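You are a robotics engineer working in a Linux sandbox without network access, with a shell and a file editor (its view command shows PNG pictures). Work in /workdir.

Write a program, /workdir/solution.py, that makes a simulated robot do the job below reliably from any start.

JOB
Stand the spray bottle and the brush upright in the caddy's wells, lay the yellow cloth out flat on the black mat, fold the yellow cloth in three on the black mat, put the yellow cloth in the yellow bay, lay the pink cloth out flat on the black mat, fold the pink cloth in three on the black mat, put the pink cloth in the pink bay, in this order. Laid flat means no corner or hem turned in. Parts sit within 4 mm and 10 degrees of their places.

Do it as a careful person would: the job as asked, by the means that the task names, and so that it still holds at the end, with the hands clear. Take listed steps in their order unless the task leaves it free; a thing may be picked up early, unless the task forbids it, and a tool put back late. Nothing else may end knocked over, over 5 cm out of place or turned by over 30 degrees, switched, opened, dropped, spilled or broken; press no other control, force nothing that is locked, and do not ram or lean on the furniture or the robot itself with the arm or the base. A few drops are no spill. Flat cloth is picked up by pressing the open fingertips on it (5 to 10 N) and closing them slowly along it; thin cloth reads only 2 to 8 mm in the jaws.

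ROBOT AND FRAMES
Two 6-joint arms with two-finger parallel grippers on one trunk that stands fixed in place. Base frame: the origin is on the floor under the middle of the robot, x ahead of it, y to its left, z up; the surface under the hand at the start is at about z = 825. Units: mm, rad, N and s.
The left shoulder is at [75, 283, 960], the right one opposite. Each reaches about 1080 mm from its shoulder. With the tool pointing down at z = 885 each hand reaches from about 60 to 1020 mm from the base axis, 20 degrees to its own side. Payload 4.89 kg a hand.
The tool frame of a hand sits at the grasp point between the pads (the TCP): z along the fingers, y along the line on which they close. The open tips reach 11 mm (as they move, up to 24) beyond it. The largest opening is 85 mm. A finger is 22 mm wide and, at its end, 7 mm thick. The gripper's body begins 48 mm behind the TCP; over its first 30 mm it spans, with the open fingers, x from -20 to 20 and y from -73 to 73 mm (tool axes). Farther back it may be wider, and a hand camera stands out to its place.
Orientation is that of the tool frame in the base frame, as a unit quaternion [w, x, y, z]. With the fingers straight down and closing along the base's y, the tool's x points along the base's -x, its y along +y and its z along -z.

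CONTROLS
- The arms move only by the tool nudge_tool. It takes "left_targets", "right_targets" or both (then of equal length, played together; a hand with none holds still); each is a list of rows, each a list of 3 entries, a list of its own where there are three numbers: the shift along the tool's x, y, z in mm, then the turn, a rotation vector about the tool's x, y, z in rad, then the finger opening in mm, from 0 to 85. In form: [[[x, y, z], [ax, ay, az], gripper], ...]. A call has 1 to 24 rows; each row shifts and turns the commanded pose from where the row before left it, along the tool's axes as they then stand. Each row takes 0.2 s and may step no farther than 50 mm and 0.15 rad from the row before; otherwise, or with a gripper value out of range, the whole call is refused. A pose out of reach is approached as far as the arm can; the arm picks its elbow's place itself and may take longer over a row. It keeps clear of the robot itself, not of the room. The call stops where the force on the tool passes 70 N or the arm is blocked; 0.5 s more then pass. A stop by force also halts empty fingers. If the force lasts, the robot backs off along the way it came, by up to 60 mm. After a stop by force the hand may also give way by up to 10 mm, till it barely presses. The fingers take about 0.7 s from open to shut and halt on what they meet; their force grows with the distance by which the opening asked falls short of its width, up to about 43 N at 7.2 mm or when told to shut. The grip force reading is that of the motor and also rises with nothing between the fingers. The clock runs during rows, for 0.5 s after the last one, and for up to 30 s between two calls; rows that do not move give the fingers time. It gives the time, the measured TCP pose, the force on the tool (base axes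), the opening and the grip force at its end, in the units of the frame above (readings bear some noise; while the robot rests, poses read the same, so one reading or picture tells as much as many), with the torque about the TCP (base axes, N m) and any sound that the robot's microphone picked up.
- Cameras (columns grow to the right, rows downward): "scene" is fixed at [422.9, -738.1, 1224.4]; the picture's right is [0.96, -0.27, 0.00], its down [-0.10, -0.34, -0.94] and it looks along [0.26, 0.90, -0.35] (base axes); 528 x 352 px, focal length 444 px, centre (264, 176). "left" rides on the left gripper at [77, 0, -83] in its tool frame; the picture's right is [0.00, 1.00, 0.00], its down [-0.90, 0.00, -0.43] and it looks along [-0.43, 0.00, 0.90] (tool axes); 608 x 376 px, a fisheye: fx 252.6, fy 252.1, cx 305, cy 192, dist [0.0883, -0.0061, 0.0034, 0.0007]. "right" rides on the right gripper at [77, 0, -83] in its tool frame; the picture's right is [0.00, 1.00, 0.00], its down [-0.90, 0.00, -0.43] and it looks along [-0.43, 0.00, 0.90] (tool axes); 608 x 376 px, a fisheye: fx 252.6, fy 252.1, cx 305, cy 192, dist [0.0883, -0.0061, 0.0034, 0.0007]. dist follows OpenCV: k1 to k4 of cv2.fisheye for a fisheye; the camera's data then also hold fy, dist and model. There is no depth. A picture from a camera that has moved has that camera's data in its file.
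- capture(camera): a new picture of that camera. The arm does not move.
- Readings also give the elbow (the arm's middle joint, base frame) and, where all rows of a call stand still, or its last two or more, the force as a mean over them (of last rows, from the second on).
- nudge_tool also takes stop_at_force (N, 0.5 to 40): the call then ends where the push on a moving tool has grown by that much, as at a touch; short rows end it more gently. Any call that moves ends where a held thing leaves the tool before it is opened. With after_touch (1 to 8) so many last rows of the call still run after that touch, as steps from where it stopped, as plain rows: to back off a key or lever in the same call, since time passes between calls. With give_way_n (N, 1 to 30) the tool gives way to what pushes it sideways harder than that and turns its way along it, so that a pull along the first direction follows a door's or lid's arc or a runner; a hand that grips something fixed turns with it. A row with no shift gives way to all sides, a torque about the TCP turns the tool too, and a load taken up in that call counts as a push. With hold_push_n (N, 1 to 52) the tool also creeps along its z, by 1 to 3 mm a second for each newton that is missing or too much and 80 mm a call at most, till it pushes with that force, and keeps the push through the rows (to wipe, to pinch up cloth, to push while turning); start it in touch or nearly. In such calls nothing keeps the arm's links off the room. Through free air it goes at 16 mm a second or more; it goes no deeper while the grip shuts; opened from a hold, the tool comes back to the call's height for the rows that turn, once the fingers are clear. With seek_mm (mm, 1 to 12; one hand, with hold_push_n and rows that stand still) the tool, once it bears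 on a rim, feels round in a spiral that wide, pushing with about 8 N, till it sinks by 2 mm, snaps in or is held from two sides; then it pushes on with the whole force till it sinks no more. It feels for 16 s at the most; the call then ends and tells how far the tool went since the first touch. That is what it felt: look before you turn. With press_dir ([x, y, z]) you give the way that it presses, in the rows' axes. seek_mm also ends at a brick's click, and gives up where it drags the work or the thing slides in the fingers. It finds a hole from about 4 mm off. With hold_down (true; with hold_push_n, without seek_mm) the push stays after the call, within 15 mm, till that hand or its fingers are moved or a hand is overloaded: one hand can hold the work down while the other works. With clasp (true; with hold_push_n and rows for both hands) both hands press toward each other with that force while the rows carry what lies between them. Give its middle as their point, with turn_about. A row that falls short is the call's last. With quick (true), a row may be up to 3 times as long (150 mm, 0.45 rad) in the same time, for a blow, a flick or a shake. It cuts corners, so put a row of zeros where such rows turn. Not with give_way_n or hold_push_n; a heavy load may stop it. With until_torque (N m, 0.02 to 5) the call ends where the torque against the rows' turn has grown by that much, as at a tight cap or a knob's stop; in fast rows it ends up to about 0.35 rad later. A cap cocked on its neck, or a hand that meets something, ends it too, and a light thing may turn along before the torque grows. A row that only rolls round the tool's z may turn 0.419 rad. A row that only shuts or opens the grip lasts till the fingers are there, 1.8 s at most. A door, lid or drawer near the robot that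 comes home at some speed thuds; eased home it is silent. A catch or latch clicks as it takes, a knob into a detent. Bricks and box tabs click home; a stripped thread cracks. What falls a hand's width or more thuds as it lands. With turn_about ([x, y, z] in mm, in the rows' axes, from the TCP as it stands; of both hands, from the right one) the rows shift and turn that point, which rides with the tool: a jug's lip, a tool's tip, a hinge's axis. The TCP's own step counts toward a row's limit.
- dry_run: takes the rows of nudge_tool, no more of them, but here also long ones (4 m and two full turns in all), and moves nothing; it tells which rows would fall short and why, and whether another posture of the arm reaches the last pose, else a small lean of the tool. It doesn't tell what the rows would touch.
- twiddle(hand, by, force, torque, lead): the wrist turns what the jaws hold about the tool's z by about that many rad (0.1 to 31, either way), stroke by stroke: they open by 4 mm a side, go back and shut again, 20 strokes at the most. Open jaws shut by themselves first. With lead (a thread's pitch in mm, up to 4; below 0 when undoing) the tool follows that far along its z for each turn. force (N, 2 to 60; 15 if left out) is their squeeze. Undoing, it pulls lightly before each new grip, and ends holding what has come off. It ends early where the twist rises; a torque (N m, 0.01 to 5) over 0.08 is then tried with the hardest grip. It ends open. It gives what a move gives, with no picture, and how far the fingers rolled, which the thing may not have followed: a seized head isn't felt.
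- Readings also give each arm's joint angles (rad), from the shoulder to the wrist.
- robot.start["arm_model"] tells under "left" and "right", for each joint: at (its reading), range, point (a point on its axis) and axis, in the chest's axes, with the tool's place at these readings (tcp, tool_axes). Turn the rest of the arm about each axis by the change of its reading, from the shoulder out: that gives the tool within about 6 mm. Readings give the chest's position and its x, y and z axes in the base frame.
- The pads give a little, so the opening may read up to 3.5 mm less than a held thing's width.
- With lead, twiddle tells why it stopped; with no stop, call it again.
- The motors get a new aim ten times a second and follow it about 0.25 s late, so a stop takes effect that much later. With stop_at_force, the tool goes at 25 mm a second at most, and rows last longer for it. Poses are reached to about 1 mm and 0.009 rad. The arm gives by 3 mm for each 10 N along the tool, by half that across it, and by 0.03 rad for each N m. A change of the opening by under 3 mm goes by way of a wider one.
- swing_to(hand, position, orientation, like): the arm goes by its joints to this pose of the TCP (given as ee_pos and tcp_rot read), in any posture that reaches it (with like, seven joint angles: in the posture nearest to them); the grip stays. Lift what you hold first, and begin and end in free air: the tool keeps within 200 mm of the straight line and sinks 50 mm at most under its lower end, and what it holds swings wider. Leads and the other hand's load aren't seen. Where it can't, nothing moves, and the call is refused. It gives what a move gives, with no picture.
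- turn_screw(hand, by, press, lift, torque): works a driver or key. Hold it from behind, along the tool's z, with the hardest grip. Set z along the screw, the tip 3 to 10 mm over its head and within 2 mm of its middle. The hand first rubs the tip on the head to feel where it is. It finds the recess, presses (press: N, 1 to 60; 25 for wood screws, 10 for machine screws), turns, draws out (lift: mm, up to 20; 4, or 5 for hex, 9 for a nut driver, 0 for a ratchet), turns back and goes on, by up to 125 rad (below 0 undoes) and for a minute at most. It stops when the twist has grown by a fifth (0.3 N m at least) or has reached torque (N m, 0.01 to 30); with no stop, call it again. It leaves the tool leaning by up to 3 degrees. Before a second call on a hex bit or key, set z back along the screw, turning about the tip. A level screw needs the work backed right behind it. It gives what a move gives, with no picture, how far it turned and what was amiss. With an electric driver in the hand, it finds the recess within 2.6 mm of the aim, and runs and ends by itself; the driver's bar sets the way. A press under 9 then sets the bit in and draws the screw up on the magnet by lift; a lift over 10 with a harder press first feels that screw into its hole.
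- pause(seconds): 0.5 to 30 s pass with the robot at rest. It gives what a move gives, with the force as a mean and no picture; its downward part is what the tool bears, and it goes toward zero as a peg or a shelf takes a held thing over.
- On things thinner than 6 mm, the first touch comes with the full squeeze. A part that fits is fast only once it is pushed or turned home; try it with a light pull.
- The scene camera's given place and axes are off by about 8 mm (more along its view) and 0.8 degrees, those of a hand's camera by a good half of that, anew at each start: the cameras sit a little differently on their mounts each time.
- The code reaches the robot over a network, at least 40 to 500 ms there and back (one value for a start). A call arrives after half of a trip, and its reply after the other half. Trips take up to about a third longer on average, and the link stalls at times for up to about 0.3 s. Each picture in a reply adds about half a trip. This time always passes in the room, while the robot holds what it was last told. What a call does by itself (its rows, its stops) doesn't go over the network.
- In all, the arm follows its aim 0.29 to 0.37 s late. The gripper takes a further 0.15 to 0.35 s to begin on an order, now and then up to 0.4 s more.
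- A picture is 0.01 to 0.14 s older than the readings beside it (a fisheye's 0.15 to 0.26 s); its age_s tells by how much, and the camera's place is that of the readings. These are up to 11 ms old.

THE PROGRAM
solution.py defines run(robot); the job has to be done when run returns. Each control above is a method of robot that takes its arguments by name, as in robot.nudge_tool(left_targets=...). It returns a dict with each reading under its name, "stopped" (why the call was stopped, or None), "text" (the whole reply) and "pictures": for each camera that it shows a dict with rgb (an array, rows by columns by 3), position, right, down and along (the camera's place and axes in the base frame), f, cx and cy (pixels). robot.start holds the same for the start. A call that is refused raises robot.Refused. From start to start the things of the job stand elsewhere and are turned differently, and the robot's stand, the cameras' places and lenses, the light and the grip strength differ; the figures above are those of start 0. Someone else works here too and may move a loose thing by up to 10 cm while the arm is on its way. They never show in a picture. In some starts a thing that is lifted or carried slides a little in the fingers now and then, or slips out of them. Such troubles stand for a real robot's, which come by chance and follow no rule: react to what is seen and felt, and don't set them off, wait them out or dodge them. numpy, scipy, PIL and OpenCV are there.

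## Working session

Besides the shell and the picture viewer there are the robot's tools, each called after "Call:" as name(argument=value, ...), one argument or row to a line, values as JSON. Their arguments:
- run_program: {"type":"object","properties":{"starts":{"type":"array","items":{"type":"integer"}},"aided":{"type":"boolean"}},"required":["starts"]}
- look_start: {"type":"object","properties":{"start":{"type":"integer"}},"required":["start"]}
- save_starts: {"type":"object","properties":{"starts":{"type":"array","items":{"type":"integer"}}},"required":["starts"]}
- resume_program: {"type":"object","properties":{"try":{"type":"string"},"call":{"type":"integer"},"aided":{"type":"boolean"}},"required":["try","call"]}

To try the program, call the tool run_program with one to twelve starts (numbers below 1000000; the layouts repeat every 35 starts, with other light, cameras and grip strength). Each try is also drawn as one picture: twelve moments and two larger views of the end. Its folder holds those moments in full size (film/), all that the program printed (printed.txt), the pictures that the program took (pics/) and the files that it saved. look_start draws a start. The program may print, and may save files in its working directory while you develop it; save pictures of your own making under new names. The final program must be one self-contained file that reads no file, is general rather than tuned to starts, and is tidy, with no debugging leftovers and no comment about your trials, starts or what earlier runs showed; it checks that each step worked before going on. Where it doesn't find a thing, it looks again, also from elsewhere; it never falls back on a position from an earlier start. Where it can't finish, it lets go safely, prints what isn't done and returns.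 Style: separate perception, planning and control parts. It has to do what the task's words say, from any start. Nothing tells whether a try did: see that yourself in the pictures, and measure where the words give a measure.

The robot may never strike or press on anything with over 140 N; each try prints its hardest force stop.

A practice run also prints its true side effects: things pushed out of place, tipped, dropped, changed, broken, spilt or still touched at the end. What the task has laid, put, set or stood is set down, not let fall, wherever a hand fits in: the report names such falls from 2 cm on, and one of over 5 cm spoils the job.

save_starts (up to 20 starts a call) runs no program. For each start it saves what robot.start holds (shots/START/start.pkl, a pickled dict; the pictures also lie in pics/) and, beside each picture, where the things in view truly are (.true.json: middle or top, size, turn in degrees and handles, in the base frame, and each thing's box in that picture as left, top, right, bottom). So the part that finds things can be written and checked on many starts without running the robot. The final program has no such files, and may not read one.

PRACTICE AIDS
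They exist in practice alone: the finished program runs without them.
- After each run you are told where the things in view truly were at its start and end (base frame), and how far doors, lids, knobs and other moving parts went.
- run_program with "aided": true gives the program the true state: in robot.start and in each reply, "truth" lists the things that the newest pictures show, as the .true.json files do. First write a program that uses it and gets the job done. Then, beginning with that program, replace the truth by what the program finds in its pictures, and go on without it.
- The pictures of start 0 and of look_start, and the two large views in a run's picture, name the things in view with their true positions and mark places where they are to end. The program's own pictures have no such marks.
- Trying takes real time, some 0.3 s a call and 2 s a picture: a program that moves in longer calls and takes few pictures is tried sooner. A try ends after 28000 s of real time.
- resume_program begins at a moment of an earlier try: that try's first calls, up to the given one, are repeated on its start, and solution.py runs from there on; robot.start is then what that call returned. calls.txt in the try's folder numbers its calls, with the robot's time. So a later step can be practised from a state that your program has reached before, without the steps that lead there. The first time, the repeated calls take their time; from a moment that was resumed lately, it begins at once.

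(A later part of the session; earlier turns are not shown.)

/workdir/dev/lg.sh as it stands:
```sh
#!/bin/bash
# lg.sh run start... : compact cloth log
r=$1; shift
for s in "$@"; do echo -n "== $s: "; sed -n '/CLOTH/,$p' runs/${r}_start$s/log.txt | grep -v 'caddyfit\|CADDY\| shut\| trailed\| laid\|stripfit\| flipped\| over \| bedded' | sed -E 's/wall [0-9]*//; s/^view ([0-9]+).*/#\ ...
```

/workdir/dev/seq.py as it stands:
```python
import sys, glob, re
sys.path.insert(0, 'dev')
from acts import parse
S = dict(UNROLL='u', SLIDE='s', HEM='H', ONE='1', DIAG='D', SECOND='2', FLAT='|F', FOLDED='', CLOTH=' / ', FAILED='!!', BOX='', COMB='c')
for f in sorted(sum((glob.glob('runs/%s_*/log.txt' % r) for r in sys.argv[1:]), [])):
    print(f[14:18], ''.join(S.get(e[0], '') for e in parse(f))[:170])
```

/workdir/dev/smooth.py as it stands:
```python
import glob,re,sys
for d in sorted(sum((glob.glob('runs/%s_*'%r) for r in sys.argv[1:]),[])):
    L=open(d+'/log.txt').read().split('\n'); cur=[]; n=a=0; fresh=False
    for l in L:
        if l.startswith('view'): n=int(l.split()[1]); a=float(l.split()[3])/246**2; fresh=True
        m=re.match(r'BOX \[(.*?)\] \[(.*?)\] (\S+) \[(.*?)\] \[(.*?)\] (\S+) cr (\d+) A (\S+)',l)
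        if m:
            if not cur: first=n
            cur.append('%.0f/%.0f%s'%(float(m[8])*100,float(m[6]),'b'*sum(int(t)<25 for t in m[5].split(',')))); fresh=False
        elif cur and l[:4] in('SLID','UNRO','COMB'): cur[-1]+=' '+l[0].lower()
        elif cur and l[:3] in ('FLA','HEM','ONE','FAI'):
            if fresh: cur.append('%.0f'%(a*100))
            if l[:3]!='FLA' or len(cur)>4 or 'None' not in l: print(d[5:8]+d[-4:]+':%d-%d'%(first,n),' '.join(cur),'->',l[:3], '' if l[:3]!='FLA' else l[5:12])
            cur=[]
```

```bash
cd /workdir && cat src/31_holds.py src/41_bench.py src/40_control.py src/50_scene.py src/60_run.py; cat dev/dbg.py dev/e0.py dev/e17.py dev/b.sh
```

```text
# ----------------------------------------------------------------------------
# Planning: how the bottle and the brush are held and carried
# ----------------------------------------------------------------------------

# The left hand's hold on a standing thing: the fingertips' height on it, the fingers' angle to it (below 0
# with the camera on the upper side), and the opening that the hand comes with.
Hold = namedtuple("Hold", "height tilt opening")
HOLDS = {BOTTLE.name: [Hold(48.0, deg(tilt), 70.0) for tilt in (0, -20, -30)],
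         BRUSH.name: [Hold(36.0, deg(tilt), 50.0) for tilt in (-30, -36, -42)]}
# Any hand's grasp on a thing in any place: how far along it and how far below its axis the fingertips go,
# and the hand's yaw, its tilt along that yaw and its opening.
Grasp = namedtuple("Grasp", "hand along depth yaw tilt opening")
RIGHTING_TILT = deg(45)
CLEAR = 140.0                   # height at which the fingers pass over everything on the table
YAWS = deg(np.arange(-360, 361, 10.0))
LIFTS = (16.0, 32.0, 48.0, 70.0, 100.0, 135.0)
SPARE_PLACES = ((20.0, 20.0), (-50.0, 90.0), (60.0, -50.0))


def holding_pose(hold, foot, yaw):
    """The hand's pose with that hold on a thing that stands on foot."""
    lean = hold.tilt * direction(yaw)
    return Pose(foot + np.r_[8 * lean, hold.height], yaw, hold.opening, lean)


def grasping_pose(grasp, sighting):
    """The hand's pose with that grasp on a thing, closing square to the way it leans."""
    yaw = grasp.yaw if stands(sighting) else wrap(heading(sighting.axis), grasp.yaw, np.pi)
    p = sighting.foot + grasp.along * sighting.axis - grasp.depth * UP
    p[2] = max(p[2], TABLE_Z + CADDY_FLOOR) + 11 * np.sin(abs(grasp.tilt))
    return Pose(p, yaw, grasp.opening, grasp.tilt * direction(yaw))


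def raised(pose, by):
    return pose._replace(p=pose.p + by * UP)


def within_arm(hand, pose, rise):
    """Whether the arm takes up a pose, and the same one so much higher."""
    return all(in_roll_range(hand, p.p, p.yaw) and reaches(hand, p.p, p.lean) for p in (pose, raised(pose, rise)))


class HoldPlanner:
    """Chooses holds and headings that the arms reach, with the most room round the hand."""

    def __init__(self, mat, obstacles):
        self.mat, self.obstacles, self.heaps = mat, obstacles, np.zeros((0, 4))

    def _best_yaw(self, thing, hold, foot, liking):
        poses = [holding_pose(hold, foot, yaw) for yaw in YAWS]
        options = [(self.obstacles.room(LEFT, pose, thing.name), pose) for pose in poses if within_arm(LEFT, pose, 60.0)]
        return max([(min(room, 18.0) + liking(pose), pose.yaw) for room, pose in options if room > 2], default=(0, None))[1]

    def to_well(self, thing, foot, well):
        """The hold in which to take a standing thing to its well, and the yaws at both ends; None if there is none."""
        for hold in HOLDS[thing.name]:
            end = self._best_yaw(thing, hold, well, lambda pose: -2 * abs(pose.yaw - arm_heading(LEFT, well)))
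            start = None if end is None else self._best_yaw(
                thing, hold, foot,
                lambda pose: 0.5 * min(room_among(self.heaps, *hand_balls(LEFT, pose)), 10.0) - 1.5 * abs(pose.yaw - end))
            if start is not None:
                return hold, start, end
        return None

    def carrying(self, thing, hold, start, end):
        """The way of an upright thing from one foot and yaw to another: low over what is beneath, and slow at its end."""
        length = norm(end[0] - start[0])
        count = int(length / 12 + abs(end[1] - start[1]) / ROW_TURN) + 2
        places = [(start[0][:2] * (1 - t) + end[0][:2] * t, start[1] * (1 - t) + end[1] * t) for t in np.linspace(0, 1, count)]

        def clear(place, yaw, lift):
            foot = np.r_[place, TABLE_Z + lift]
            load = thing_balls(thing, foot, UP)
            return min(self.obstacles.room(LEFT, holding_pose(hold, foot, yaw), thing.name) + 6,
                       self.obstacles.room_for(*load, thing.name), room_among(self.heaps, *load)) > 14
        lifts = [next((lift for lift in LIFTS if clear(*place, lift)), LIFTS[-1]) for place in places]
        lifts = maximum_filter1d(lifts, 9)
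        kept = [k for k in range(count) if k % 2 == 0 or (count - 1 - k) * length / count < 130]
        return [holding_pose(hold, np.r_[places[k][0], TABLE_Z + lifts[k]], places[k][1])._replace(grip=0.0) for k in kept]

    def righting(self, thing, sighting):
        """The left hand's grasp on a lying thing from which a quarter turn stands it up; None if there is none."""
        yaw = wrap(heading(sighting.axis), arm_heading(LEFT, sighting.foot))
        grasp = Grasp(LEFT, 0.45 * thing.length, thing.width / 2 - 2, yaw, -RIGHTING_TILT, thing.width + 26)
        pose = grasping_pose(grasp, sighting)
        fits = abs(sighting.axis[2]) < 0.15 and within_arm(LEFT, pose, 130.0) and self.obstacles.room(LEFT, pose, thing.name) > 0
        return grasp if fits else None

    def fetching(self, thing, sighting):
        """The grasp from above with most room for the fingers, and that room."""
        hand = RIGHT if self.mat.local(sighting.foot)[1] < 150 else LEFT
        yaws = YAWS[::3] if stands(sighting) else heading(sighting.axis) + np.pi * np.arange(-2, 3)
        depths = (0.0,) if sighting.axis[2] > 0.7 else (thing.width / 2 - 2, 3.0) + (-6.0,) * (thing is BOTTLE)
        options = []
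        for share, depth, yaw, tilt, play in product((0.45, 0.6, 0.25), depths, yaws, deg([0, -25, 25]), (22, 9)):
            grasp = Grasp(hand, share * thing.length, depth, yaw, tilt, thing.width + play)
            pose = grasping_pose(grasp, sighting)
            if within_arm(hand, pose, 90.0):
                room = self.obstacles.room(hand, pose, thing.name)
                merit = (min(room, 4.0) + 0.1 * depth + 0.08 * play - 4 * abs(share - 0.45) - 3 * abs(tilt)
                         - 0.2 * abs(yaw - arm_heading(hand, pose.p)))
                options.append((merit, grasp, room))
        if not options:
            raise Failed(f"the {thing.name} is out of reach")
        return max(options, key=lambda option: option[0])[1:]

    def rolling(self, thing, sighting, grasp):
        """The level way in which a lying thing has most room to be rolled."""
        aside = np.r_[perp(unit(sighting.axis[:2])), 0.0]
        return max((aside, -aside), key=lambda way: self.obstacles.room(
            grasp.hand, grasping_pose(grasp, sighting._replace(foot=sighting.foot + 25 * way)), thing.name))

    def setting_aside(self, hand, thing, pose, axis, upright):
        """The pose on a free part of the mat for a hand that took a thing with this axis in that pose.

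        It leaves the thing upright, or else lying across the left arm's way, from where that can right it.
        """
        spare = max((self.mat.world(place) for place in SPARE_PLACES),
                    key=lambda p: min(self.obstacles.room_for(p[None], np.zeros(1), thing.name), 110.0))
        ahead = direction(pose.yaw)
        pitch = np.arctan2(axis[:2] @ ahead, axis[2])
        tilt = pose.lean @ ahead + pitch - (0.0 if upright else np.copysign(np.pi / 2, pitch))
        yaws = YAWS if upright else arm_heading(LEFT, spare) + np.pi * np.arange(-2.5, 3)
        poses = [Pose(spare + 11 * np.sin(abs(tilt)) * UP, yaw, 0.0, tilt * direction(yaw)) for yaw in yaws]
        return max(poses, key=lambda p: (within_arm(hand, p, CLEAR), self.obstacles.room(hand, raised(p, 35.0), thing.name) > 5,
                                         -abs(p.yaw - pose.yaw)))


# ----------------------------------------------------------------------------
# Control: getting about over the table
# ----------------------------------------------------------------------------

PARKED = {LEFT: (-150.0, 330.0), RIGHT: (60.0, -310.0)}
STROKE_PUSH = 3.0


class Bench:
    """The hands at work over the mat."""

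    def __init__(self, hands, mat):
        self.hands, self.mat = hands, mat

    def where(self, hand):
        return self.mat.local(self.hands.aim[hand].p)

    def parked(self, hand):
        p = self.mat.world(PARKED[hand], 200.0)
        middle = arm_heading(hand, p)
        return Pose(p, np.clip(self.hands.aim[hand].yaw, middle - 2.2, middle + 2.2), OPEN, UPRIGHT)

    def alone(self, hand, goal):
        """Takes one hand to a pose and the other out of its way."""
        self.travel({hand: goal, OTHER[hand]: self.parked(OTHER[hand])})

    def stroke(self, shifts):
        """Slides fingertips that nearly touch along the surface while they press on it."""
        goals = {h: Pose(self.hands.aim[h].p + self.mat.along(shift)) for h, shift in shifts.items()}
        paths = self.hands.paths(goals, step=6.0)
        self.hands.press({h: [self.hands.aim[h]] * 4 + path for h, path in paths.items()}, STROKE_PUSH)

    def clear(self):
        """Lowers whatever the hands still hold till it bears, lets it go and parks both hands."""
        hands = self.hands
        for hand in HANDS:
            if hands.aim[hand].grip == 0 and hands.width(hand) > LEAST_CLOTH:
                hands.move({hand: Pose(self.mat.world(self.where(hand), 12.0))}, step=4.0, stop_at_force=3.0)
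                hands.move({hand: Pose(grip=min(hands.width(hand) + 25, OPEN))})
                hands.move({hand: raised(hands.aim[hand], 60.0)})
        self.travel({h: self.parked(h) for h in HANDS})

    def _route(self, hand, goal, detour=0.0):
        """Up, across and down to a pose; a detour leads round by a place farther from the other hand."""
        aim, here, there = self.hands.aim[hand], self.where(hand), self.mat.local(goal.p)
        if norm((there - here)[:2]) < 45 and abs(goal.yaw - aim.yaw) < 0.5 and not detour:
            return [goal]
        other = self.where(OTHER[hand])[:2]
        start, end = (self.mat.world(p[:2] + detour * unit(p[:2] - other), max(p[2], CLEAR)) for p in (here, there))
        return [within_reach(hand, aim._replace(p=start)), within_reach(hand, goal._replace(p=end)), goal]

    def travel(self, goals):
        """Takes hands to their poses: together, or one by one where they would meet."""
        orders = ([list(goals)], [[h] for h in goals], [[h] for h in reversed(goals)])
        ways = [(order, detour) for detour in (0.0, 40.0, 90.0) for order in orders]
        least = min(LEAST_GAP, gap_between(*(self.hands.aim[h] for h in HANDS))) - 2
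        way = next((way for way in ways if self._gap_on(goals, *way) >= least), None)
        if way is None and len(goals) == 2:
            self.hands.move({h: self._route(h, self.parked(h), 40.0) for h in HANDS})
            way = max(ways, key=lambda way: self._gap_on(goals, *way))
        if way is None:
            way = max(ways, key=lambda way: self._gap_on(goals, *way))
        for group in way[0]:
            self.hands.move({h: self._route(h, goals[h], way[1]) for h in group})

    def _gap_on(self, goals, order, detour):
        hands, start, gaps = self.hands, dict(self.hands.aim), []
        for group in order:
            paths = hands.paths({h: self._route(h, goals[h], detour) for h in group})
            gaps.append(hands.least_gap(paths))
            hands.aim.update({h: path[-1] for h, path in paths.items()})
        hands.aim = start
        return min(gaps)


# ----------------------------------------------------------------------------
# Control: the two hands
# ----------------------------------------------------------------------------

MAX_ROWS, ROW_TURN = 24, 0.145
GIVE = 0.3                      # mm that the arm yields along the tool for each newton


class Hands:
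    """Moves the hands to poses in the base frame and keeps the latest readings."""

    def __init__(self, robot):
        self.robot, self.reading = robot, robot.start
        self.aim = {h: self._measured(h, min(self.width(h), OPEN)) for h in HANDS}
        self.mount_error = {h: np.zeros(6) for h in HANDS}

    def pos(self, hand):
        return np.array(self.reading[hand + "_ee_pos"], float) + TIP * self.axes(hand)[:, 2]

    def axes(self, hand):
        w, x, y, z = self.reading[hand + "_tcp_rot"]
        return Rotation.from_quat([x, y, z, w]).as_matrix()

    def width(self, hand):
        return float(self.reading[hand + "_gripper_width"])

    def force(self, hand):
        return np.array(self.reading[hand + "_ft_force"], float)

    def look(self, hand):
        picture = self.robot.capture(camera=hand)["pictures"][hand]
        return View(picture, hand, self.width(hand), self.mount_error[hand])

    def move(self, goals, step=45.0, rest=0, **options):
        """Takes each hand through its poses, both in step. False if the move ended early."""
        return self.play(self.paths(goals, step, rest), **options)

    def paths(self, goals, step=45.0, rest=0):
        goals = {h: [g] if isinstance(g, Pose) else list(g) for h, g in goals.items()}
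        at = {h: self.aim[h] for h in goals}
        paths = {h: [] for h in goals}
        for leg in range(max(len(g) for g in goals.values())):
            to = {h: Pose(*(old if new is None else new for old, new in zip(at[h], g[min(leg, len(g) - 1)])))
                  for h, g in goals.items()}
            rows = int(np.ceil(max(self._rows_needed(at[h], to[h], step) for h in goals)))
            for h in goals:
                paths[h] += [blend(at[h], to[h], k / rows)._replace(grip=to[h].grip) for k in range(1, rows + 1)]
            at = to
        return {h: path + path[-1:] * rest for h, path in paths.items()}

    def least_gap(self, paths):
        """How near the hands come to each other on these paths."""
        rows = len(next(iter(paths.values())))
        return min(gap_between(*(paths[h][k] if h in paths else self.aim[h] for h in HANDS)) for k in range(rows))

    @staticmethod
    def _rows_needed(a, b, step):
        return max(norm(b.p - a.p) / step, np.hypot(b.yaw - a.yaw, norm(b.lean - a.lean)) / ROW_TURN, 1)

    def play(self, paths, **options):
        DEBUG_gap(self, paths)
        if self.least_gap(paths) < min(gap_between(*self.aim.values()), 0.0) - 7:
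            raise Failed("the hands are in each other's way")
        for first in range(0, len(next(iter(paths.values()))), MAX_ROWS):
            part = {h: path[first:first + MAX_ROWS] for h, path in paths.items()}
            rows = {h + "_targets": self._rows(h, path) for h, path in part.items()}
            self.reading = self.robot.nudge_tool(**rows, **options)
            arrived = [self._follow(h, path, options) for h, path in part.items()]
            if self.reading["stopped"] or not all(arrived):
                DEBUG_stop(self, part, arrived)
                return False
        return True

    def press(self, paths, push, **options):
        """Plays paths while the hands keep pushing straight down."""
        options["hold_push_n"] = push
        if len(paths) == 1:
            (hand,) = paths
            options["press_dir"] = (-UP @ tool_axes(self.aim[hand])).tolist()
        return self.play(paths, **options)

    def _rows(self, hand, path):
        rows, last = [], self.aim[hand]
        for pose in path:
            back = tool_axes(last).T
            turn = Rotation.from_matrix(back @ tool_axes(pose)).as_rotvec()
            rows.append([(back @ (tcp(pose) - tcp(last))).tolist(), turn.tolist(), float(np.clip(pose.grip, 0, OPEN))])
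            last = pose
        return rows

    def _measured(self, hand, grip):
        yaw, lean = yaw_and_lean(self.axes(hand))
        return Pose(self.pos(hand), wrap(yaw, arm_heading(hand, self.pos(hand))), grip, lean)

    def _follow(self, hand, path, options):
        """Keeps the aim in step with the robot's commanded pose. False if the hand fell short."""
        end = path[-1]
        here = self._measured(hand, end.grip)
        askew = Rotation.from_matrix(tool_axes(end).T @ self.axes(hand)).magnitude()
        pressed = "hold_push_n" in options
        arrived = (norm(end.p - here.p) < 15.0 or pressed) and askew < 0.06
        DEBUG_follow(self, hand, path, here, askew, options)
        if self.reading["stopped"] or not arrived:
            self.aim[hand] = end._replace(p=here.p) if askew < 0.02 else here
        elif pressed:
            self.aim[hand] = end._replace(p=here.p - GIVE * self.force(hand)[2] * UP)
        elif norm(self.force(hand)) < 4.0 and norm(end.p - here.p) > 1.5:
            self.aim[hand] = end._replace(p=here.p)
        else:
            self.aim[hand] = end
        return arrived


# ----------------------------------------------------------------------------
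# The job: getting to know the table
# ----------------------------------------------------------------------------

MOST_SECONDS = 2000.0
# Each hand's poses (place, height, heading on the mat) for pictures that measure its camera's mount.
MOUNT_VIEWS = ((LEFT, (-40, 60), 206, 90), (LEFT, (0, -50), 125, -75), (RIGHT, (60, 0), 206, 15), (RIGHT, (-50, 0), 125, 165))


class Scene:
    """The mat and the caddy, and what the hands have to keep clear of."""

    def __init__(self, hands):
        self.hands = hands
        self.mat = self._measure_mat()
        self.bench = Bench(hands, self.mat)
        self.obstacles = Obstacles()

    def _measure_mat(self):
        hands = self.hands
        views = [View(hands.robot.start["pictures"][h], h, hands.width(h)) for h in HANDS]
        for shift in ((0, 0), (60, 80), (60, -160), (-120, 80)):
            if any(shift):
                hands.move({h: Pose(hands.aim[h].p + np.r_[shift, 0]) for h in HANDS})
                views = [hands.look(h) for h in HANDS]
            mat = find_mat(views)
            if mat is None:
                continue
            bench = Bench(hands, mat)
            for hand, place, height, turn in MOUNT_VIEWS:
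                bench.alone(hand, Pose(mat.world(place, height), mat.yaw + deg(turn), OPEN, UPRIGHT))
                views.append(hands.look(hand))
            mat, mounts, scatter = fit_mounts(views, mat)
            log("CAL", mat.origin.round(2).tolist(), ",", round(float(np.degrees(mat.yaw)), 3), ",", [mounts[h].round(5).tolist() for h in HANDS], "#", scatter); say(hands, "cal")
            if scatter < 1.0:
                hands.mount_error = mounts
                return mat
        raise Failed("the mat was not found")

    def mind_time(self):
        if self.hands.reading["t"] > MOST_SECONDS:
            raise Failed("it has taken too long")

    def floor_at(self, p):
        """The height of the table, the mat or the caddy's floor under a point; None off the table."""
        place = self.mat.local(p)[:2]
        if place.min() < TABLE_EDGE - 10 or place.max() > 520:
            return None
        if (np.abs(self.obstacles.caddy.local(p)[:2]) < CADDY_SIZE / 2).all():
            return self.obstacles.caddy.origin[2]
        return self.mat.origin[2] if np.abs(place).max() < MAT_SIDE / 2 else TABLE_Z

    def measure_caddy(self, over=(17.0, -30.0)):
        """Looks down on the caddy, which stands loose, and notes where it now is; gives that view."""
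        known = self.obstacles.caddy
        places = [self.mat.world(place) for place in ((300, 0), (300, 140), (200, -60), (380, 20))]
        for place in ([known.world(over)] if known else []) + places:
            pose = Pose(np.r_[place[:2], self.mat.origin[2] + 231], self.mat.yaw, OPEN, UPRIGHT)
            self.bench.alone(RIGHT, within_reach(RIGHT, pose))
            view = self.hands.look(RIGHT)
            caddy = (known and fit_caddy(view, known)) or find_caddy(view)
            if caddy:
                log('CADDY', caddy.origin.round(1), round(np.degrees(caddy.yaw), 2))
                self.obstacles.note_caddy(caddy)
                return view
        raise Failed("the caddy was not found")


# ----------------------------------------------------------------------------
# The job: its steps in their order
# ----------------------------------------------------------------------------

def work_through(robot, scene, steps):
    """Does the steps in their order, up to one that fails three times; gives what is amiss with each, or None."""
    amiss = dict.fromkeys(steps, "an earlier step failed")
    for name, step in steps.items():
        for _ in range(3):
            try:
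                amiss[name] = step()
                break
            except (Failed, robot.Refused) as trouble:
                log('FAILED', trouble)
                amiss[name] = str(trouble)
                scene.bench.clear()
        else:
            return amiss, False
    return amiss, True


def run(robot):
    robot = DEBUG_begin(robot)
    try:
        scene = Scene(Hands(robot))
        things = ThingsJob(scene)
        steps = {f"stand the {thing.name} in its well": partial(things.stand_in_well, thing) for thing in THINGS}
        steps.update({f"lay out, fold and put away the {colour} cloth": ClothJob(scene, colour).do for colour in DEBUG_colours()})
        amiss, through = work_through(robot, scene, steps)
        say(scene.hands, 'PASS')
        if through:             # each step looks first, so this only does again what has come undone since
            amiss, _ = work_through(robot, scene, steps)
        scene.bench.clear()
        say(scene.hands, 'END')
    except (Failed, robot.Refused) as trouble:
        print(f"The job is not done: {trouble}.")
        return
    undone = [f"Not done: {name}; {trouble}." for name, trouble in amiss.items() if trouble]
    print("\n".join(undone) or "Both things stand in their wells and both cloths lie folded in their bays.")

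import time, json, os
T0 = time.time()
def truth(r, name):
    for t in r.get('truth') or []:
        if t['name'] == name: return t
def log(*a):
    with open('log.txt', 'a') as f: print(*a, file=f)
def say(H, tag, *hs):
    r = H.reading
    log(tag, 't', r['t'], *[f"{h[0]} w{r[h + '_gripper_width']}" for h in hs], 'wall %.0f' % (time.time() - T0))
def load_view(f, hand=None, opening=85, mount=np.zeros(6)):
    p = json.load(open(f[:-4] + '.json')); p['rgb'] = cv2.imread(f)[..., ::-1].copy()
    return View(p, hand or ('left' if 'left' in f else 'right'), opening, mount)
np.set_printoptions(precision=2, suppress=True, linewidth=160)
_n = [0]
def DEBUG_outline(rgb, grid, o, tag=''):
    img = np.ascontiguousarray(rgb[..., ::-1]); step = grid[0, 1, 0] - grid[0, 0, 0]
    px = lambda p: (int((p[0] - grid[0, 0, 0]) / step), int((grid[0, 0, 1] - p[1]) / step))
    for p in o.points[::6]: cv2.circle(img, px(p), 1, (255, 255, 0))
    for p in o.points[o.hidden]: cv2.circle(img, px(p), 1, (255, 0, 255))
    for k in o.corners:
        cv2.line(img, px(k.at - 3 * k.inward), px(k.at - 14 * k.inward), (0, 0, 255), 2)
        cv2.putText(img, '%d' % (100 * k.trust), px(k.at - 22 * k.inward), 0, 1.1, (0, 200, 0), 3)
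    cv2.putText(img, 'A=%d' % (o.area / 100), (5, img.shape[0] - 10), 0, 1.2, (0, 0, 255), 2)
    _n[0] += 1
    cv2.imwrite('top_%02d%s.jpg' % (_n[0], tag), img)

def DEBUG_stop(H, part, arrived):
    st = H.reading['stopped']
    if st and 'as much as was asked' in st: return
    log('  !! SHORT', st, *[(h, p[-1].p.round(), round(float(np.degrees(p[-1].yaw))), H.pos(h), round(float(np.degrees(H.aim[h].yaw)))) for h, p in part.items()], H.reading['text'].split('chest axes')[-1][50:])
def variant(robot):
    x = round(float(robot.start['pictures']['left']['position'][0]))
    return {517: 0, 485: 1, 482: 2, 483: 2, 305: 3, 545: 4, 477: 5}.get(x, 0)
def DEBUG_follow(H, hand, path, here, askew, options):
    with open('follow.txt', 'a') as f:
        print(H.reading['t'], hand, 'err', (here.p - path[-1].p).round(1), 'askew %.3f' % askew, 'laststep %.0f' % (norm(path[-1].p - path[-2].p) if len(path) > 1 else -1), 'F', H.force(hand), options, bool(H.reading['stopped']), file=f)
def DEBUG_gap(H, paths):
    g = H.least_gap(paths)
    if g < 10: log('  !! GAP', round(g), 't', H.reading['t'])
_s = [0]
def DEBUG_snap(H, hand, tag):
    _s[0] += 1; cv2.imwrite('s%02d_%s_%s.jpg' % (_s[0], hand[0], tag), H.look(hand).rgb[40:310, 155:455, ::-1])

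def DEBUG_level(H, hands, idle):
    for h in hands:
        ax = direction(H.aim[h].yaw)
        log('   lvl', h[0], 'tilt %.1f' % (1000 * H.axes(h)[2, 1]), 'tq %.0f' % ((H.torque(h) - idle[h])[:2] @ ax), 'Fz %.1f' % H.force(h)[2], 'z %.1f' % (H.pos(h)[2] - 827 + tip_rise(H.aim[h].grip)))
def variant(robot): return int(robot.start['pictures']['left']['rgb'].astype(int).sum()) % 1009

def DEBUG_caddy(m, n, p, grow):
    side = {}
    for mi, ni, pi in zip(m, n, p): side.setdefault(('yp'[int(pi[0] > 0)], int(ni[0]), int(ni[1])), []).append(mi)
    log('   caddyfit grow %.2f' % grow, {''.join(map(str, k)): (round(float(np.median(v)), 1), len(v)) for k, v in sorted(side.items())})
def DEBUG_well(thing, circle, good): log('   wellfit', thing.name, circle.round(2), good.sum())

def DEBUG_box(J, box):
    log('BOX', box.centre.round(), box.size.round(), round(np.degrees(box.angle), 1), [round(box.missing(s)) for s in BOX_CORNERS], [int(100 * box.tip(s).trust) for s in BOX_CORNERS], round(box.misfit(), 1), 'cr', len(box.outline.creases), 'A %.3f' % (box.outline.area / CLOTH_SIDE ** 2), DEBUG_true(J, J.mat))
def kinds(lay): return ''.join('Q' if abs(turned(lay.pinches[h].inward, lay.turns[h]) @ lay.lane.left) > 0.7 else 'P' for h in HANDS)
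def DEBUG_drop(job, thing, poses): return poses

LAST = {}
def DEBUG_watch(robot):
    class R:
        start, Refused = robot.start, robot.Refused
        def __getattr__(s, k): return getattr(robot, k)
        def capture(s, **k):
            r = robot.capture(**k); LAST['r'] = r; return r
    return R()
def DEBUG_true(J, F):
    t = truth(LAST.get('r', {}), J.colour + ' cloth')
    if not t: return ''
    c = F.local(t['corners']); c = c[np.argsort(np.arctan2(*(c - c.mean(0))[:, 1::-1].T))]
    return 'TRUE %s top %.0f %s' % (F.local(t['centre']).round(1), t['top_z'] - F.origin[2], ' '.join('%.0f,%.0f,%.0f' % tuple(p) for p in c))
def DEBUG_folded(J, tag, box):
    log(tag, box.centre.round(1), box.size.round(), round(np.degrees(box.angle), 1), round(box.misfit(), 1), box.folded_to(STRIP_WIDTH), DEBUG_true(J, J.mat))
NAMES = {'spray bottle': 'screen spray bottle', 'brush': 'dusting brush'}
def DEBUG_thing(thing):
    t = truth(LAST.get('r', {}), NAMES[thing.name])
    return 'TRUE %s top %s' % (t.get('centre'), t.get('top_z')) if t else ''
def DEBUG_begin(robot):
    global VAR
    robot = DEBUG_watch(robot); VAR = variant(robot); log('VAR', VAR); DEBUG_setup()
    return robot
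def DEBUG_setup(): pass
def DEBUG_colours(): return DYES
FORCE = []
def DEBUG_force(J, what):
    if (J.colour, what) in FORCE:
        FORCE.remove((J.colour, what)); log('FORCED', what); return True
    return False
def DEBUG_lose(J):
    for h in HANDS:
        if DEBUG_force(J, 'lose ' + h): J.hands.move({h: Pose(grip=20.0)}); J.hands.move({h: Pose(J.hands.aim[h].p + 25 * UP)}); J.hands.move({h: [Pose(grip=0.0), Pose(J.hands.aim[h].p - 25 * UP)]}, rest=3)
def DEBUG_bay(J, view):
    import pickle
    _s[0] += 1; t = truth(LAST.get('r', {}), J.colour + ' cloth'); b = J._bay()
    pickle.dump((view.__dict__, b.origin, b.yaw, J.colour, t), open('bay%02d.pkl' % _s[0], 'wb'))
    cv2.imwrite('bay%02d.jpg' % _s[0], view.from_above(b, square_grid((0, 0), 170, 0.7), 3.0)[0][..., ::-1])
MOST_SECONDS = 1400.0
MOST_SECONDS = 1300.0
def DEBUG_setup():
    both, one = ('yellow', 'pink') if VAR % 2 else ('pink', 'yellow')
    FORCE.extend([(both, 'flap left'), (both, 'flap right'), (both, 'weak'), (one, 'flap ' + HANDS[VAR // 2 % 2]), (one, 'weak')])
    log('PLAN', FORCE)
#!/bin/bash
cd /workdir; dev/build.sh src/[0-9]*.py "$@"
```

```bash
cd /workdir && ls runs | tail -30 | tr '\n' ' '; echo; python3 dev/seq.py 022 | cut -c1-420; cat dev/tucks.py
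```

```text
021_start1178 022_start1179 022_start1180 022_start1181 022_start1182 022_start1183 022_start1184 022_start1185 022_start1186 022_start1187 022_start1188 022_start1189 022_start1190 023_start1191 023_start1192 023_start1193 023_start1194 023_start1195 023_start1196 023_start1197 023_start1198 023_start1199 023_start1200 023_start1201 023_start1202 tmp_start1170 tmp_start1171 tmp_start1172 tmp_start1173 tmp_start1175 
1179  / 1D2Hs|F / 1D2Hs|Fs|FHs|F
1180  / 1D21D21D21D2s|F / 1D2ssssssHsssss|Fuss|F
1181  / 1D2sus|FHsssuHs|F / 1D2s|F
1182  / 1D2s|F / 1D2sss|F
1183  / 1D2ss|F / 1D2ssssssHsussssHuuHs|F1DD21D211D2ususss1DD2!! / !!
1184  / 1D2H|F / 1D2s|F|F
1185  / 1D2s|F / 1D2Hss|FH121D2ss|F
1186  / 1D2ssssssHs|F11!! / 1!!
1187  / 12H!! / 1211D2uss|F / 1D2Hss|Fusssss|F
1188  / 1D2uss|F11!! / !!
1189  / 1D2H111D21DD2Hs|FH1D211!! / !!
1190  / 1D2ss|F / 1D2su11D21D21211111D2sus|Fss|F
"""First box after each two-handed lay: how short the cloth is along the drag, and what followed."""
import glob,re,sys,numpy as np
rows=[]
for d in sorted(sum((glob.glob('runs/%s_*'%r) for r in sys.argv[1:]),[])):
    L=open(d+'/log.txt').read().split('\n'); lay=None; n=0; w=None
    for i,l in enumerate(L):
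        if l.startswith('view'): n=int(l.split()[1])
        m=re.match(r'(HEM|SECOND|OPEN).*\[ *(-?\d)\. +(-?\d)\.\]( [PQ][PQ])?',l)
        if m: lay=(m[1],int(m[2]),int(m[3]),m[4] or ' PP')
        m=re.match(r' taut (\d+) t \S+ l w(\S+) r w(\S+)',l)
        if m: w=(int(m[1]),float(m[2]),float(m[3]))
        if l.startswith(('ONE','DIAG')): lay=None
        m=re.match(r'BOX \[(.*?)\] \[(.*?)\] (\S+) \[(.*?)\] \[(.*?)\] (\S+) cr (\d+) A (\S+)',l)
        if m and lay:
            size=list(map(float,m[2].split())); k=0 if lay[1] else 1; c=list(map(float,m[1].split()))
            rest=[]
            for x in L[i+1:]:
                if x[:3] in('FLA','HEM','ONE','FAI'): end=x[:3]; break
                mm=re.match(r'BOX \[(.*?)\] \[(.*?)\]',x)
                if mm: rest.append(float(mm[2].split()[k]))
            rows.append((d[5:8]+d[-4:]+':%d'%n,lay,w,size[k],c[k]*(lay[1]+lay[2]),rest,end)); lay=None
for r in sorted(rows,key=lambda r:r[3]): print(r[0],r[1][0][0],r[1][1:3],r[1][3],r[2],'len %.0f off %.0f'%r[3:5],' '.join('%.0f'%x for x in r[5]),r[6])
print(len(rows))
```

```bash
cd /workdir && python3 dev/smooth.py 022 023 | cut -c1-260 | head -120
```

```text
0221180:31-37 89/21b s 94/15 s 94/13 s 94/11 s 93/11 s 95/12 s 95 -> HEM 
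0221180:38-43 93/20b s 98/10 s 98/11 s 95/7 s 96/7 s 101/3 -> FLA None t 
0221181:14-18 97/15 s 100/8 s 100/6 s 100/8b u 100/11b -> HEM 
0221183:19-25 90/11 s 89/11 s 89/20 s 89/16 s 91/20 s 95/23 s 93 -> HEM 
0221183:26-32 94/24 s 88/10b u 89/8 s 97/11 s 96/21 s 96/11 s 97 -> HEM 
0221183:34-36 94/16b u 94/17b u 94/17b -> HEM 
0221183:57-63 96/17b u 92/9 s 94/9b u 93/8 s 95/6 s 98/8 s 99 -> ONE 
0221186:8-14 92/14b s 94/14 s 94/12 s 95/14 s 94/10 s 95/6 s 97 -> HEM 
0221187:36-44 95/11b u 91/10 s 94/12 s 96/10 s 97/8 s 99/6 s 99 -> FLA None t 
0221190:17-19 90/23b s 94/14b u 84/11b -> ONE 
0231191:18-23 93/9b s 97/6bb u 96/8b u 95/9 s 99/5 s 100/4 -> FLA None t 
0231192:9-12 89/10 s 88/13 s 90/8 s 87/10 -> HEM 
0231192:13-20 88/20b s 91/23 s 90/23b u 92/11 s 94/8 s 97/6 s 97 -> HEM 
0231192:29-31 96/18bb u 93/16bb u 91/11bbb -> ONE 
0231194:19-27 96/28b u 90/15b c 91/13b c 91/16b s 93/15b -> HEM 
0231194:28-34 97/12 s 100/9 s 100/9b u 94/9 s 95/10 s 99/4 -> FLA None t 
0231194:42-48 98/15 s 100/9 s 100/8 s 100/8 s 100/7 s 100/8b u 97 -> ONE 
0231194:53-57 97/15bb u 93/9b u 92/11bb c 93/11bb c 92/11bb -> ONE 
0231194:62-62 95/28bbb -> ONE 
0231195:20-25 95/17b u 94/9 s 96/7 s 97/6 s 98/6 s 100/4 -> FLA None t 
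0231195:32-35 92/17b s 94/15b u 89/12b u 89/12b -> HEM 
0231195:40-45 90/22 s 95/13 s 95/15b u 94/14 s 96/8 s 101/4 -> FLA None t 
0231196:28-33 97/10b u 95/9b c 94/8 s 99/7 s 99/7b c 99/3 -> FLA None t 
0231197:9-13 98/17 s 97/8 s 97/17b u 87/11 -> HEM 
0231198:21-27 88/24 s 93/15 s 93/14 s 95/14 s 95/13 s 93/10 s 94 -> HEM 
0231198:42-43 88/35 s 86/24 -> HEM 
0231199:29-35 96/21 s 92/11b u 91/19 s 92/12 s 92/10b c 93/9 s 93 -> HEM 
0231199:45-51 92/33 s 88/25 s 90/30b u 91/9 s 93/6 s 95/14 s 95 -> HEM 
0231199:52-58 89/25b s 94/23bb u 93/22b u 92/7 s 93/9 s 97/14 s 97 -> HEM 
0231199:59-65 92/22 s 97/10 s 98/12 s 97/11 s 97/14b u 91/10 s 94 -> HEM 
0231200:8-14 91/20b s 94/15 s 95/9 s 95/9 s 95/9 s 97/9 s 97 -> HEM 
0231200:15-20 94/13b u 94/7 s 95/10 s 97/10 s 98/4 s 98/3 -> FLA None t 
```

```bash
cd /workdir && cat dev/seq.py; for r in 017 018 019 020 021; do echo == $r; python3 dev/seq.py $r | cut -c1-200; grep -h "^END\|^PLAN" runs/${r}_*/log.txt | cut -c1-60 | tr '\n' ';'; echo; done
```

```text
import sys, glob, re
sys.path.insert(0, 'dev')
from acts import parse
S = dict(UNROLL='u', SLIDE='s', HEM='H', ONE='1', DIAG='D', SECOND='2', FLAT='|F', FOLDED='', CLOTH=' / ', FAILED='!!', BOX='', COMB='c')
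for f in sorted(sum((glob.glob('runs/%s_*/log.txt' % r) for r in sys.argv[1:]), [])):
    print(f[14:18], ''.join(S.get(e[0], '') for e in parse(f))[:170])
== 017
1051  / 1D2ss|F!!
1052  / 12HssssssHs|F / 1D2s|FH12!!
1053  / 1D2ss|F / 1D2ssssssHssssus|F
1055  / 1D2Hs|FH!!
1059  / 1D2s|F / 1D2us|F
1061  / 1D2ss|F / 1D2HuuHsuu|F!!
1063  / 1D2ssssusH|F!!
1066  / 1D2s|F / 1D2suususHsuuu|F!!
1069  / 1D2Hsus|F / 121212Hs!!
1073  / 1D2Hs|F / 12sus|FHH!!
1078  / 1D2s|FHuss|F!!
1083  / 1D2s|F / 1D2s|FHH!!

== 018
1089  / 1D2s|F / 1D2uuHuss|F
1093  / 1D2ss|Fs|F / 1D2s|F
1095  / 1D2sss|F / 12Huuuu|F
1099  / 1D2Hss|F / 1DD2Hs|FHs|F
1100  / 1D2s|F / 1D2s|F
1102  / 1D2Hs|F / 1D2ss|Fs|F!!
1111  / 1D2ss|F / 1D2|F
1112  / 1D2ss|F / 1D2s|F
1114  / 1D1111!!
1115 !!
1116  / 1D2Hs|F / 1D2s|F
1119 !!

== 019
1120  / 1D2s|F / 1D2|F
1121  / 1DD2sussssHs|F
1123  / 1D2H1DD2s|F / 1D2sussssHs|F
1126 !!
1129  / 1D2suuHs|F / 1D2uHuus|F
1131  / 1D2s|F / 1D2Hs|F
1133  / 1D2s|F / 1D2D2|F
1137 !!
1140  / 1D2s|F / 1D2|F
1142  / 12Hs|F / 1D2uuuHsu|F
1148  / 121D2ssssssHsu|F
1152  / 1D2suss|F / 1D2Hs|F

== 020
1155  / 1D2ss|F1121D21D121DDD11111111!! / 111111D21DDD111DDD111DDD1!!
1156  / 1D2uss|F12H1D2HssuuHus|F
1157  / 1D2usssss|FHs|F
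1158  / 1D2s|FH21D2suuHs|F
1159  / 1DD2Hss|F1211D2susuHsuusHuuHuuusssHssssss1111111DDD!! / 11DD1111111DD1D2usssssHusssssHssssssHssssssH!!
1160  / 1D2sHuuus1D2H|F12suHsuuu1suuu1DDD1DD1DD11DDD1DD1D1DD12H1DD!! / 1D1111111DD1D1111DD1!!
1161  / 111D2ss|FHssssssHsHHssssssHsuu1D2H1DD1D21DD2HssssssH1D21D2!! / H1D2sss|F
1162  / 12Hussus|FHuus|F
1163  / 1D2Hs|F12HuuHuuHuss|F
1164  / 12H1D2Hs|FHs|FHss|F
1165  / 121DD2s|FH1DDD1112suuHuuu1DD2111D2suuuHuu1D2sss|F1DD11D1DD21121DD1D212HuHuuHuHuH!! / suHsuHusssssHuussssHssssssHHsuHuuHsuuHusussHHu111!!
1166 !! / 1DDD1111111111111!!!! / 1D21D2uuHsussssHsssussH1D121H1DDD1D111D!!
PLAN {'brush': 0.15654639456201563} [('yellow', 'lose right';PLAN {'brush': 0.8642306231496983} [('yellow', 'lose left'),;PLAN {'brush': 0.4786073424142281} [('yellow', 'fold-1')];PLAN {'spray bottle': 0.15395407612642104} [('yellow', 'bay';PLAN {'brush': 0.35308241503114024} [('yellow', 'bay')];PLAN {'spray bottle': 0.9680637769559173} [('yellow', 'lose ;PLAN {'spray bottle': 0.42064232036033466} [('yellow', 'fold;PLAN {'brush': 0.93411712748718} [('yellow', 'fold-1')];PLAN {'spray bottle': 0.7697605113366304} [('yellow', 'bay');PLAN {'brush': 0.20787404715005786} [('yellow', 'fold1')];PLAN {'spray bottle': 0.9138657779936352} [('yellow', 'fold1;PLAN {'brush': 0.5539616752163181} [('yellow', 'bay')];
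== 021
1167  / 1D2ss|F / 1D2s|F
1168  / 1D2H|F / 1D2H1D2succHucHsus|F
1169  / 1D2H1D2s|F / 1D2|F
1170  / 1D2ss|F / 1D2Hsssssss|F12111211111HsssssssHss|FHH21D2!! / !!
1171  / 1D2s|FHsus|F / 1D2sssssssHsssssssHsssssssHs|F
1172  / 1D2sss|F / 1D2ssss|F1DD2H112111111111D21!! / !!
1173  / 1D2uss|F / 1D2s|F1DD2ssssuusHH1D2111D2HsuucHsssucH!! / !!
1174  / 1D2ss|F / 1DD2suuucssHsssssssH|F
1175  / 1D2sss|F / 1D2111D2sHuHuH|F
1176  / 1D2ssss|F / 1D2sss|F
1177  / 1D2ss|F / 1D2Hss|F
1178  / 1D2D2sss|F / 1D2uss|F
END t 634.2 wall 2268;END t 957.8 wall 3206;END t 744.4 wall 2867;END t 1447.3 wall 4770;END t 975.8 wall 3128;END t 1412.7 wall 4926;END t 1441.6 wall 4761;END t 833.8 wall 2920;END t 870.4 wall 2943;END t 605.5 wall 2245;END t 597.4 wall 2237;END t 716.1 wall 2529;
```

```bash
cd /workdir && python3 dev/tucks.py 020 021 022 023 | head -40; W=150 dev/lg.sh 023 1182 2>/dev/null | head -5; W=150 dev/lg.sh 022 1182 | head -120
```

```text
0231198:21 S (0, 1)  PP (198, 2.3, 1.5) len 219 off -5 230 232 232 233 230 HEM
0201160:14 S (0, 1)  PP (202, 2.7, 2.9) len 220 off -2 222 HEM
0211178:11 S (1, 0)  PP (204, 2.8, 2.4) len 220 off 2 243 245 248 FLA
0231192:9 S (1, 0)  PP (207, 2.7, 2.9) len 220 off -7 219 230 218 HEM
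0221180:31 S (0, 1)  PP (196, 2.6, 1.6) len 221 off 14 230 234 231 232 234 HEM
0201161:24 H (1, 0)  PP (203, 1.8, 2.1) len 222 off -18 231 232 233 234 233 233 HEM
0211175:25 S (0, 1)  PP (204, 2.3, 2.3) len 222 off -12 218 HEM
0211176:10 S (0, 1)  PP (199, 2.8, 2.5) len 222 off -1 236 237 244 247 FLA
0201161:42 H (0, -1)  PP (204, 1.8, 2.4) len 223 off -16 228 227 227 ONE
0211170:42 H (1, 0)  PP (185, 2.4, 1.7) len 225 off -4 231 236 240 246 244 243 HEM
0221190:17 S (0, 1)  PP (205, 2.5, 2.2) len 225 off -5 234 221 ONE
0221182:23 S (0, 1)  PP (201, 2.5, 2.0) len 226 off -2 242 246 247 FLA
0221183:19 S (0, 1)  PP (200, 3.0, 1.5) len 226 off 17 224 237 231 238 245 HEM
0201165:141 H (0, -1)  PP (192, 2.0, 1.8) len 227 off -10 237 230 HEM
0211173:55 H (0, -1)  PP (205, 2.3, 1.7) len 227 off -5 242 246 240 242 242 HEM
0201161:19 S (0, 1)  PP (199, 3.3, 1.9) len 228 off 30 243 245 FLA
0211175:8 S (0, 1)  PP (204, 2.9, 2.5) len 228 off 17 241 240 245 FLA
0211170:9 S (0, 1)  PP (203, 2.7, 2.3) len 229 off 1 241 249 FLA
0221186:8 S (0, 1)  PP (192, 2.8, 2.6) len 229 off 14 231 234 233 234 237 HEM
0201161:31 H (1, 0)  PP (209, 1.8, 1.8) len 230 off -12 220 HEM
0231198:48 H (1, 0)  PP (200, 2.5, 2.8) len 230 off -1 244 FLA
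0201161:64 S (1, 0)  PP (196, 2.3, 1.9) len 231 off -8  ONE
0211173:28 S (0, 1)  PP (211, 2.0, 2.9) len 231 off -5 222 236 223 227 225 224 HEM
0231193:48 H (0, 1)  PP (198, 2.2, 2.7) len 232 off 3 242 240 245 FLA
0231200:15 H (0, -1)  PP (207, 2.3, 2.0) len 232 off 6 238 244 243 245 243 FLA
0201155:12 S (0, 1)  PP (199, 2.6, 2.3) len 233 off 3 245 246 FLA
0201158:24 S (0, 1)  PP (191, 2.4, 2.2) len 233 off 16 247 246 237 HEM
0211171:8 S (0, 1)  PP (205, 3.2, 3.0) len 233 off -1 244 FLA
0211171:12 H (1, 0)  PP (199, 2.8, 2.4) len 233 off -2 236 242 244 FLA
0231195:32 S (1, 0)  PP (206, 3.0, 2.7) len 233 off -4 236 232 232 HEM
0231200:8 S (0, 1)  PP (204, 2.8, 2.6) len 233 off 1 232 239 236 236 238 HEM
0201166:72 H (1, 0)  PP (199, 1.9, 2.8) len 234 off -2 244 243 243 242 245 245 HEM
0221183:34 H (0, 1)  PP (209, 1.6, 1.9) len 234 off -9 234 233 HEM
0231199:52 H (0, -1)  PP (208, 2.4, 1.4) len 234 off -3 240 239 239 239 244 HEM
0201157:10 S (0, 1)  PP (193, 2.7, 1.9) len 235 off 3 239 243 244 249 249 248 FLA
0201157:21 H (1, 0)  PP (205, 2.8, 2.6) len 235 off 4 247 FLA
0201159:33 S (1, 0)  QP (172, 2.5, 1.6) len 235 off 5 245 241 246 240 HEM
0201159:51 H (0, -1)  PP (206, 2.1, 2.1) len 235 off 3 235 244 242 247 246 247 HEM
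0201165:165 H (1, 0)  PP (205, 2.2, 2.6) len 235 off -1 244 246 245 247 247 245 HEM
0231191:18 H (0, -1)  PP (205, 1.9, 2.0) len 235 off -6 240 240 240 246 246 FLA
== 1182: 
== 1182: CLOTH yellow;#11;ONE 0.66 0.0;p 3.1 ;#12;DIAG 0.41 d 238 [-1 -0] QQ 0.0;p 2.0 ;T251;#13;SECOND 0.99 d 194 [1 0] PP 0.0;p 2.5 ;T198;#14;B[2 5 3 1][86 91 84 89] m5.3 c0 .972 TRUE [4.3 9.2 1 ] top 8 -126-1041 110-1211 1371171 -1081403;SL;#15;B[3 0 4 0][88 80 90 94] m5.3 c0 .982 TRUE [6.4 7 1 ] top 8 -124-1051 119-1231 1361181 -1091373;FLAT None t 374.1 ;p 2.6 2.6 ;#16;FOLDED [38.8 0.9] [165 249] -1.5 6.6 False TRUE [29.8 -0.8 2 ] top 15 -40-12014 117-1271 1261151 -391241;p 2.7 2.4 ;#17;FOLDED [5.3 -0.7] [82 251] -1.0 5.4 True TRUE [6.4 -2.9 4 ] top 18 -37-1228 42-12715 451214 -321221;STRIP;p 3.7 2.8 ; hoisted 3.7 2.8 ;HANG [4 4] TRUE [94.9 51.5 90 ] top 136 81-69105 123-7279 10717490 8217078; strip Stripcentre=[5.52 0.21] angle=-0.05235987755982989 [13 33 42 72];INBAY [5.5 0.2] -3.0 True TRUE [2.2 -1.4 7 ] top 38 -44-1156 32-12516 391223 -2111711;NUDGE; strip Stripcentre=[1 0] angle=0.0 [51 19 37 80];INBAY [1 0] 0.0 True TRUE [0.3 -0.5 7 ] top 34 -35-12521 30-12416 401223 -3711334;DONE yellow t 466.7 ;CLOTH pink;#18;#19;ONE 0.85 4.0;p 2.6 ;#20;#21;DIAG 0.76 d 243 [-1 -0] QQ 0.0;p 2.3 ;T249;#22;SECOND 0.98 d 195 [0 1] PP 0.0;p 2.0 ;T201;#23;B[0 4 -1 13][96 84 44 63] m10.6 c966 .906 TRUE [-1.4 4.9 3 ] top 22 -125-1173 121-1101 1181143 -971201;SL;#24;B[2 0 6 1][87 93 84 55] m10.5 c0 .973 TRUE [-7.7 -4.3 1 ] top 12 -124-1304 123-1221 1031211 -1321131;SL;#25;B[3 1 10 -3][90 90 79 90] m6.5 c0 .986 TRUE [-9.9 -3.5 1 ] top 7 -124-1304 121-1201 1031191 -1381165;SL;#26;B[1 2 3 -1][84 89 74 89] m2.5 c0 1.004 TRUE [-8.4 -2.1 1 ] top 7 -124-1314 121-1201 1081251 -1371154;FLAT None t 601.9 ;p 2.1 2.6 ;#27;FOLDED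 [31.2 3.3] [168 249] 3.2 4.7 False TRUE [19.9 0.7 2 ] top 15 -43-1271 122-1181 1081251 -561223;p 2.5 2.3 ;#28;FOLDED [-7 1.9] [85 251] 4.4 4.1 True TRUE [-5.6 -0.7 4 ] top 18 -36-1271 40-1222 2412415 -561182;STRIP;p 3.5 3.3 ; hoisted 3.5 3.3 ;HANG [-10 22] TRUE [91.3 49.4 91 ] top 143 69-6781 93-7689 12316569 87172112; strip Stripcentre=[4.24 -7.65] angle=-0.03490658503988659 [35 56 50 42];INBAY [4.2 -7.7] -2.0 True TRUE [1.6 -6.2 8 ] top 30 -41-12030 26-13110 401173 -3011411;NUDGE; strip Stripcentre=[0.46 -0.53] angle=-0.06981317007977318 [42 51 45 52];INBAY [0.5 -0.5] -4.0 True TRUE [-0.3 -1.2 7 ] top 32 -46-10932 21-12419 4411616 -2512514;DONE pink t 699.0 ;PASS t 699.0 ; inwell spray bottle [1.5 1.5] 0.71; inwell brush [-1 2] 0.71; inwell spray bottle [0.5 1 ] 0.67; inwell brush [-1 1] 0.71; strip Stripcentre=[1 0] angle=0.0 [41 23 32 75];INBAY [1 0] 0.0 True TRUE [-0.2 -0.6 7 ] top 34 -36-12521 30-12416 391223 -3811334; strip Stripcentre=[0.46 -0.53] angle=-0.06981317007977318 [36 53 46 50];INBAY [0.5 -0.5] -4.0 True TRUE [-0.1 -1 7 ] top 32 -46-10932 22-12319 4411616 -2512614;END t 715.2 ;
```

```bash
cd /workdir && python3 dev/sheet.py 260 7 0231198:21-27 0231192:9-15 0221180:31-37 0221186:8-14 0231200:8-14 && cat dev/sheet.py
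```

```text
import sys, cv2, numpy as np
size, cols = int(sys.argv[1]), int(sys.argv[2]); ims = []
for a in sys.argv[3:]:
    run, ks = a.split(':')
    for k in ks.split(','):
        for j in (range(int(k.split('-')[0]), int(k.split('-')[1]) + 1) if '-' in k else [k]):
            name = 'bay%02d.jpg' % int(j[1:]) if str(j)[0] == 'b' else 'top_%02d.jpg' % int(j)
            im = cv2.imread('/workdir/runs/%s_start%s/%s' % (run[:3], run[3:], name))
            if im is None: continue
            n = im.shape[0]; c = int(n * 0.16) * (name[0] == 't'); im = cv2.resize(im[c:n - c, c:n - c], (size, size), interpolation=cv2.INTER_AREA)
            cv2.putText(im, '%s:%s' % (run[3:], j), (3, 14), 0, 0.5, (255, 255, 0), 1); ims.append(im)
while len(ims) % cols: ims.append(np.zeros_like(ims[0]))
cv2.imwrite('/tmp/a.png', np.vstack([np.hstack(ims[i:i + cols]) for i in range(0, len(ims), cols)]))
```

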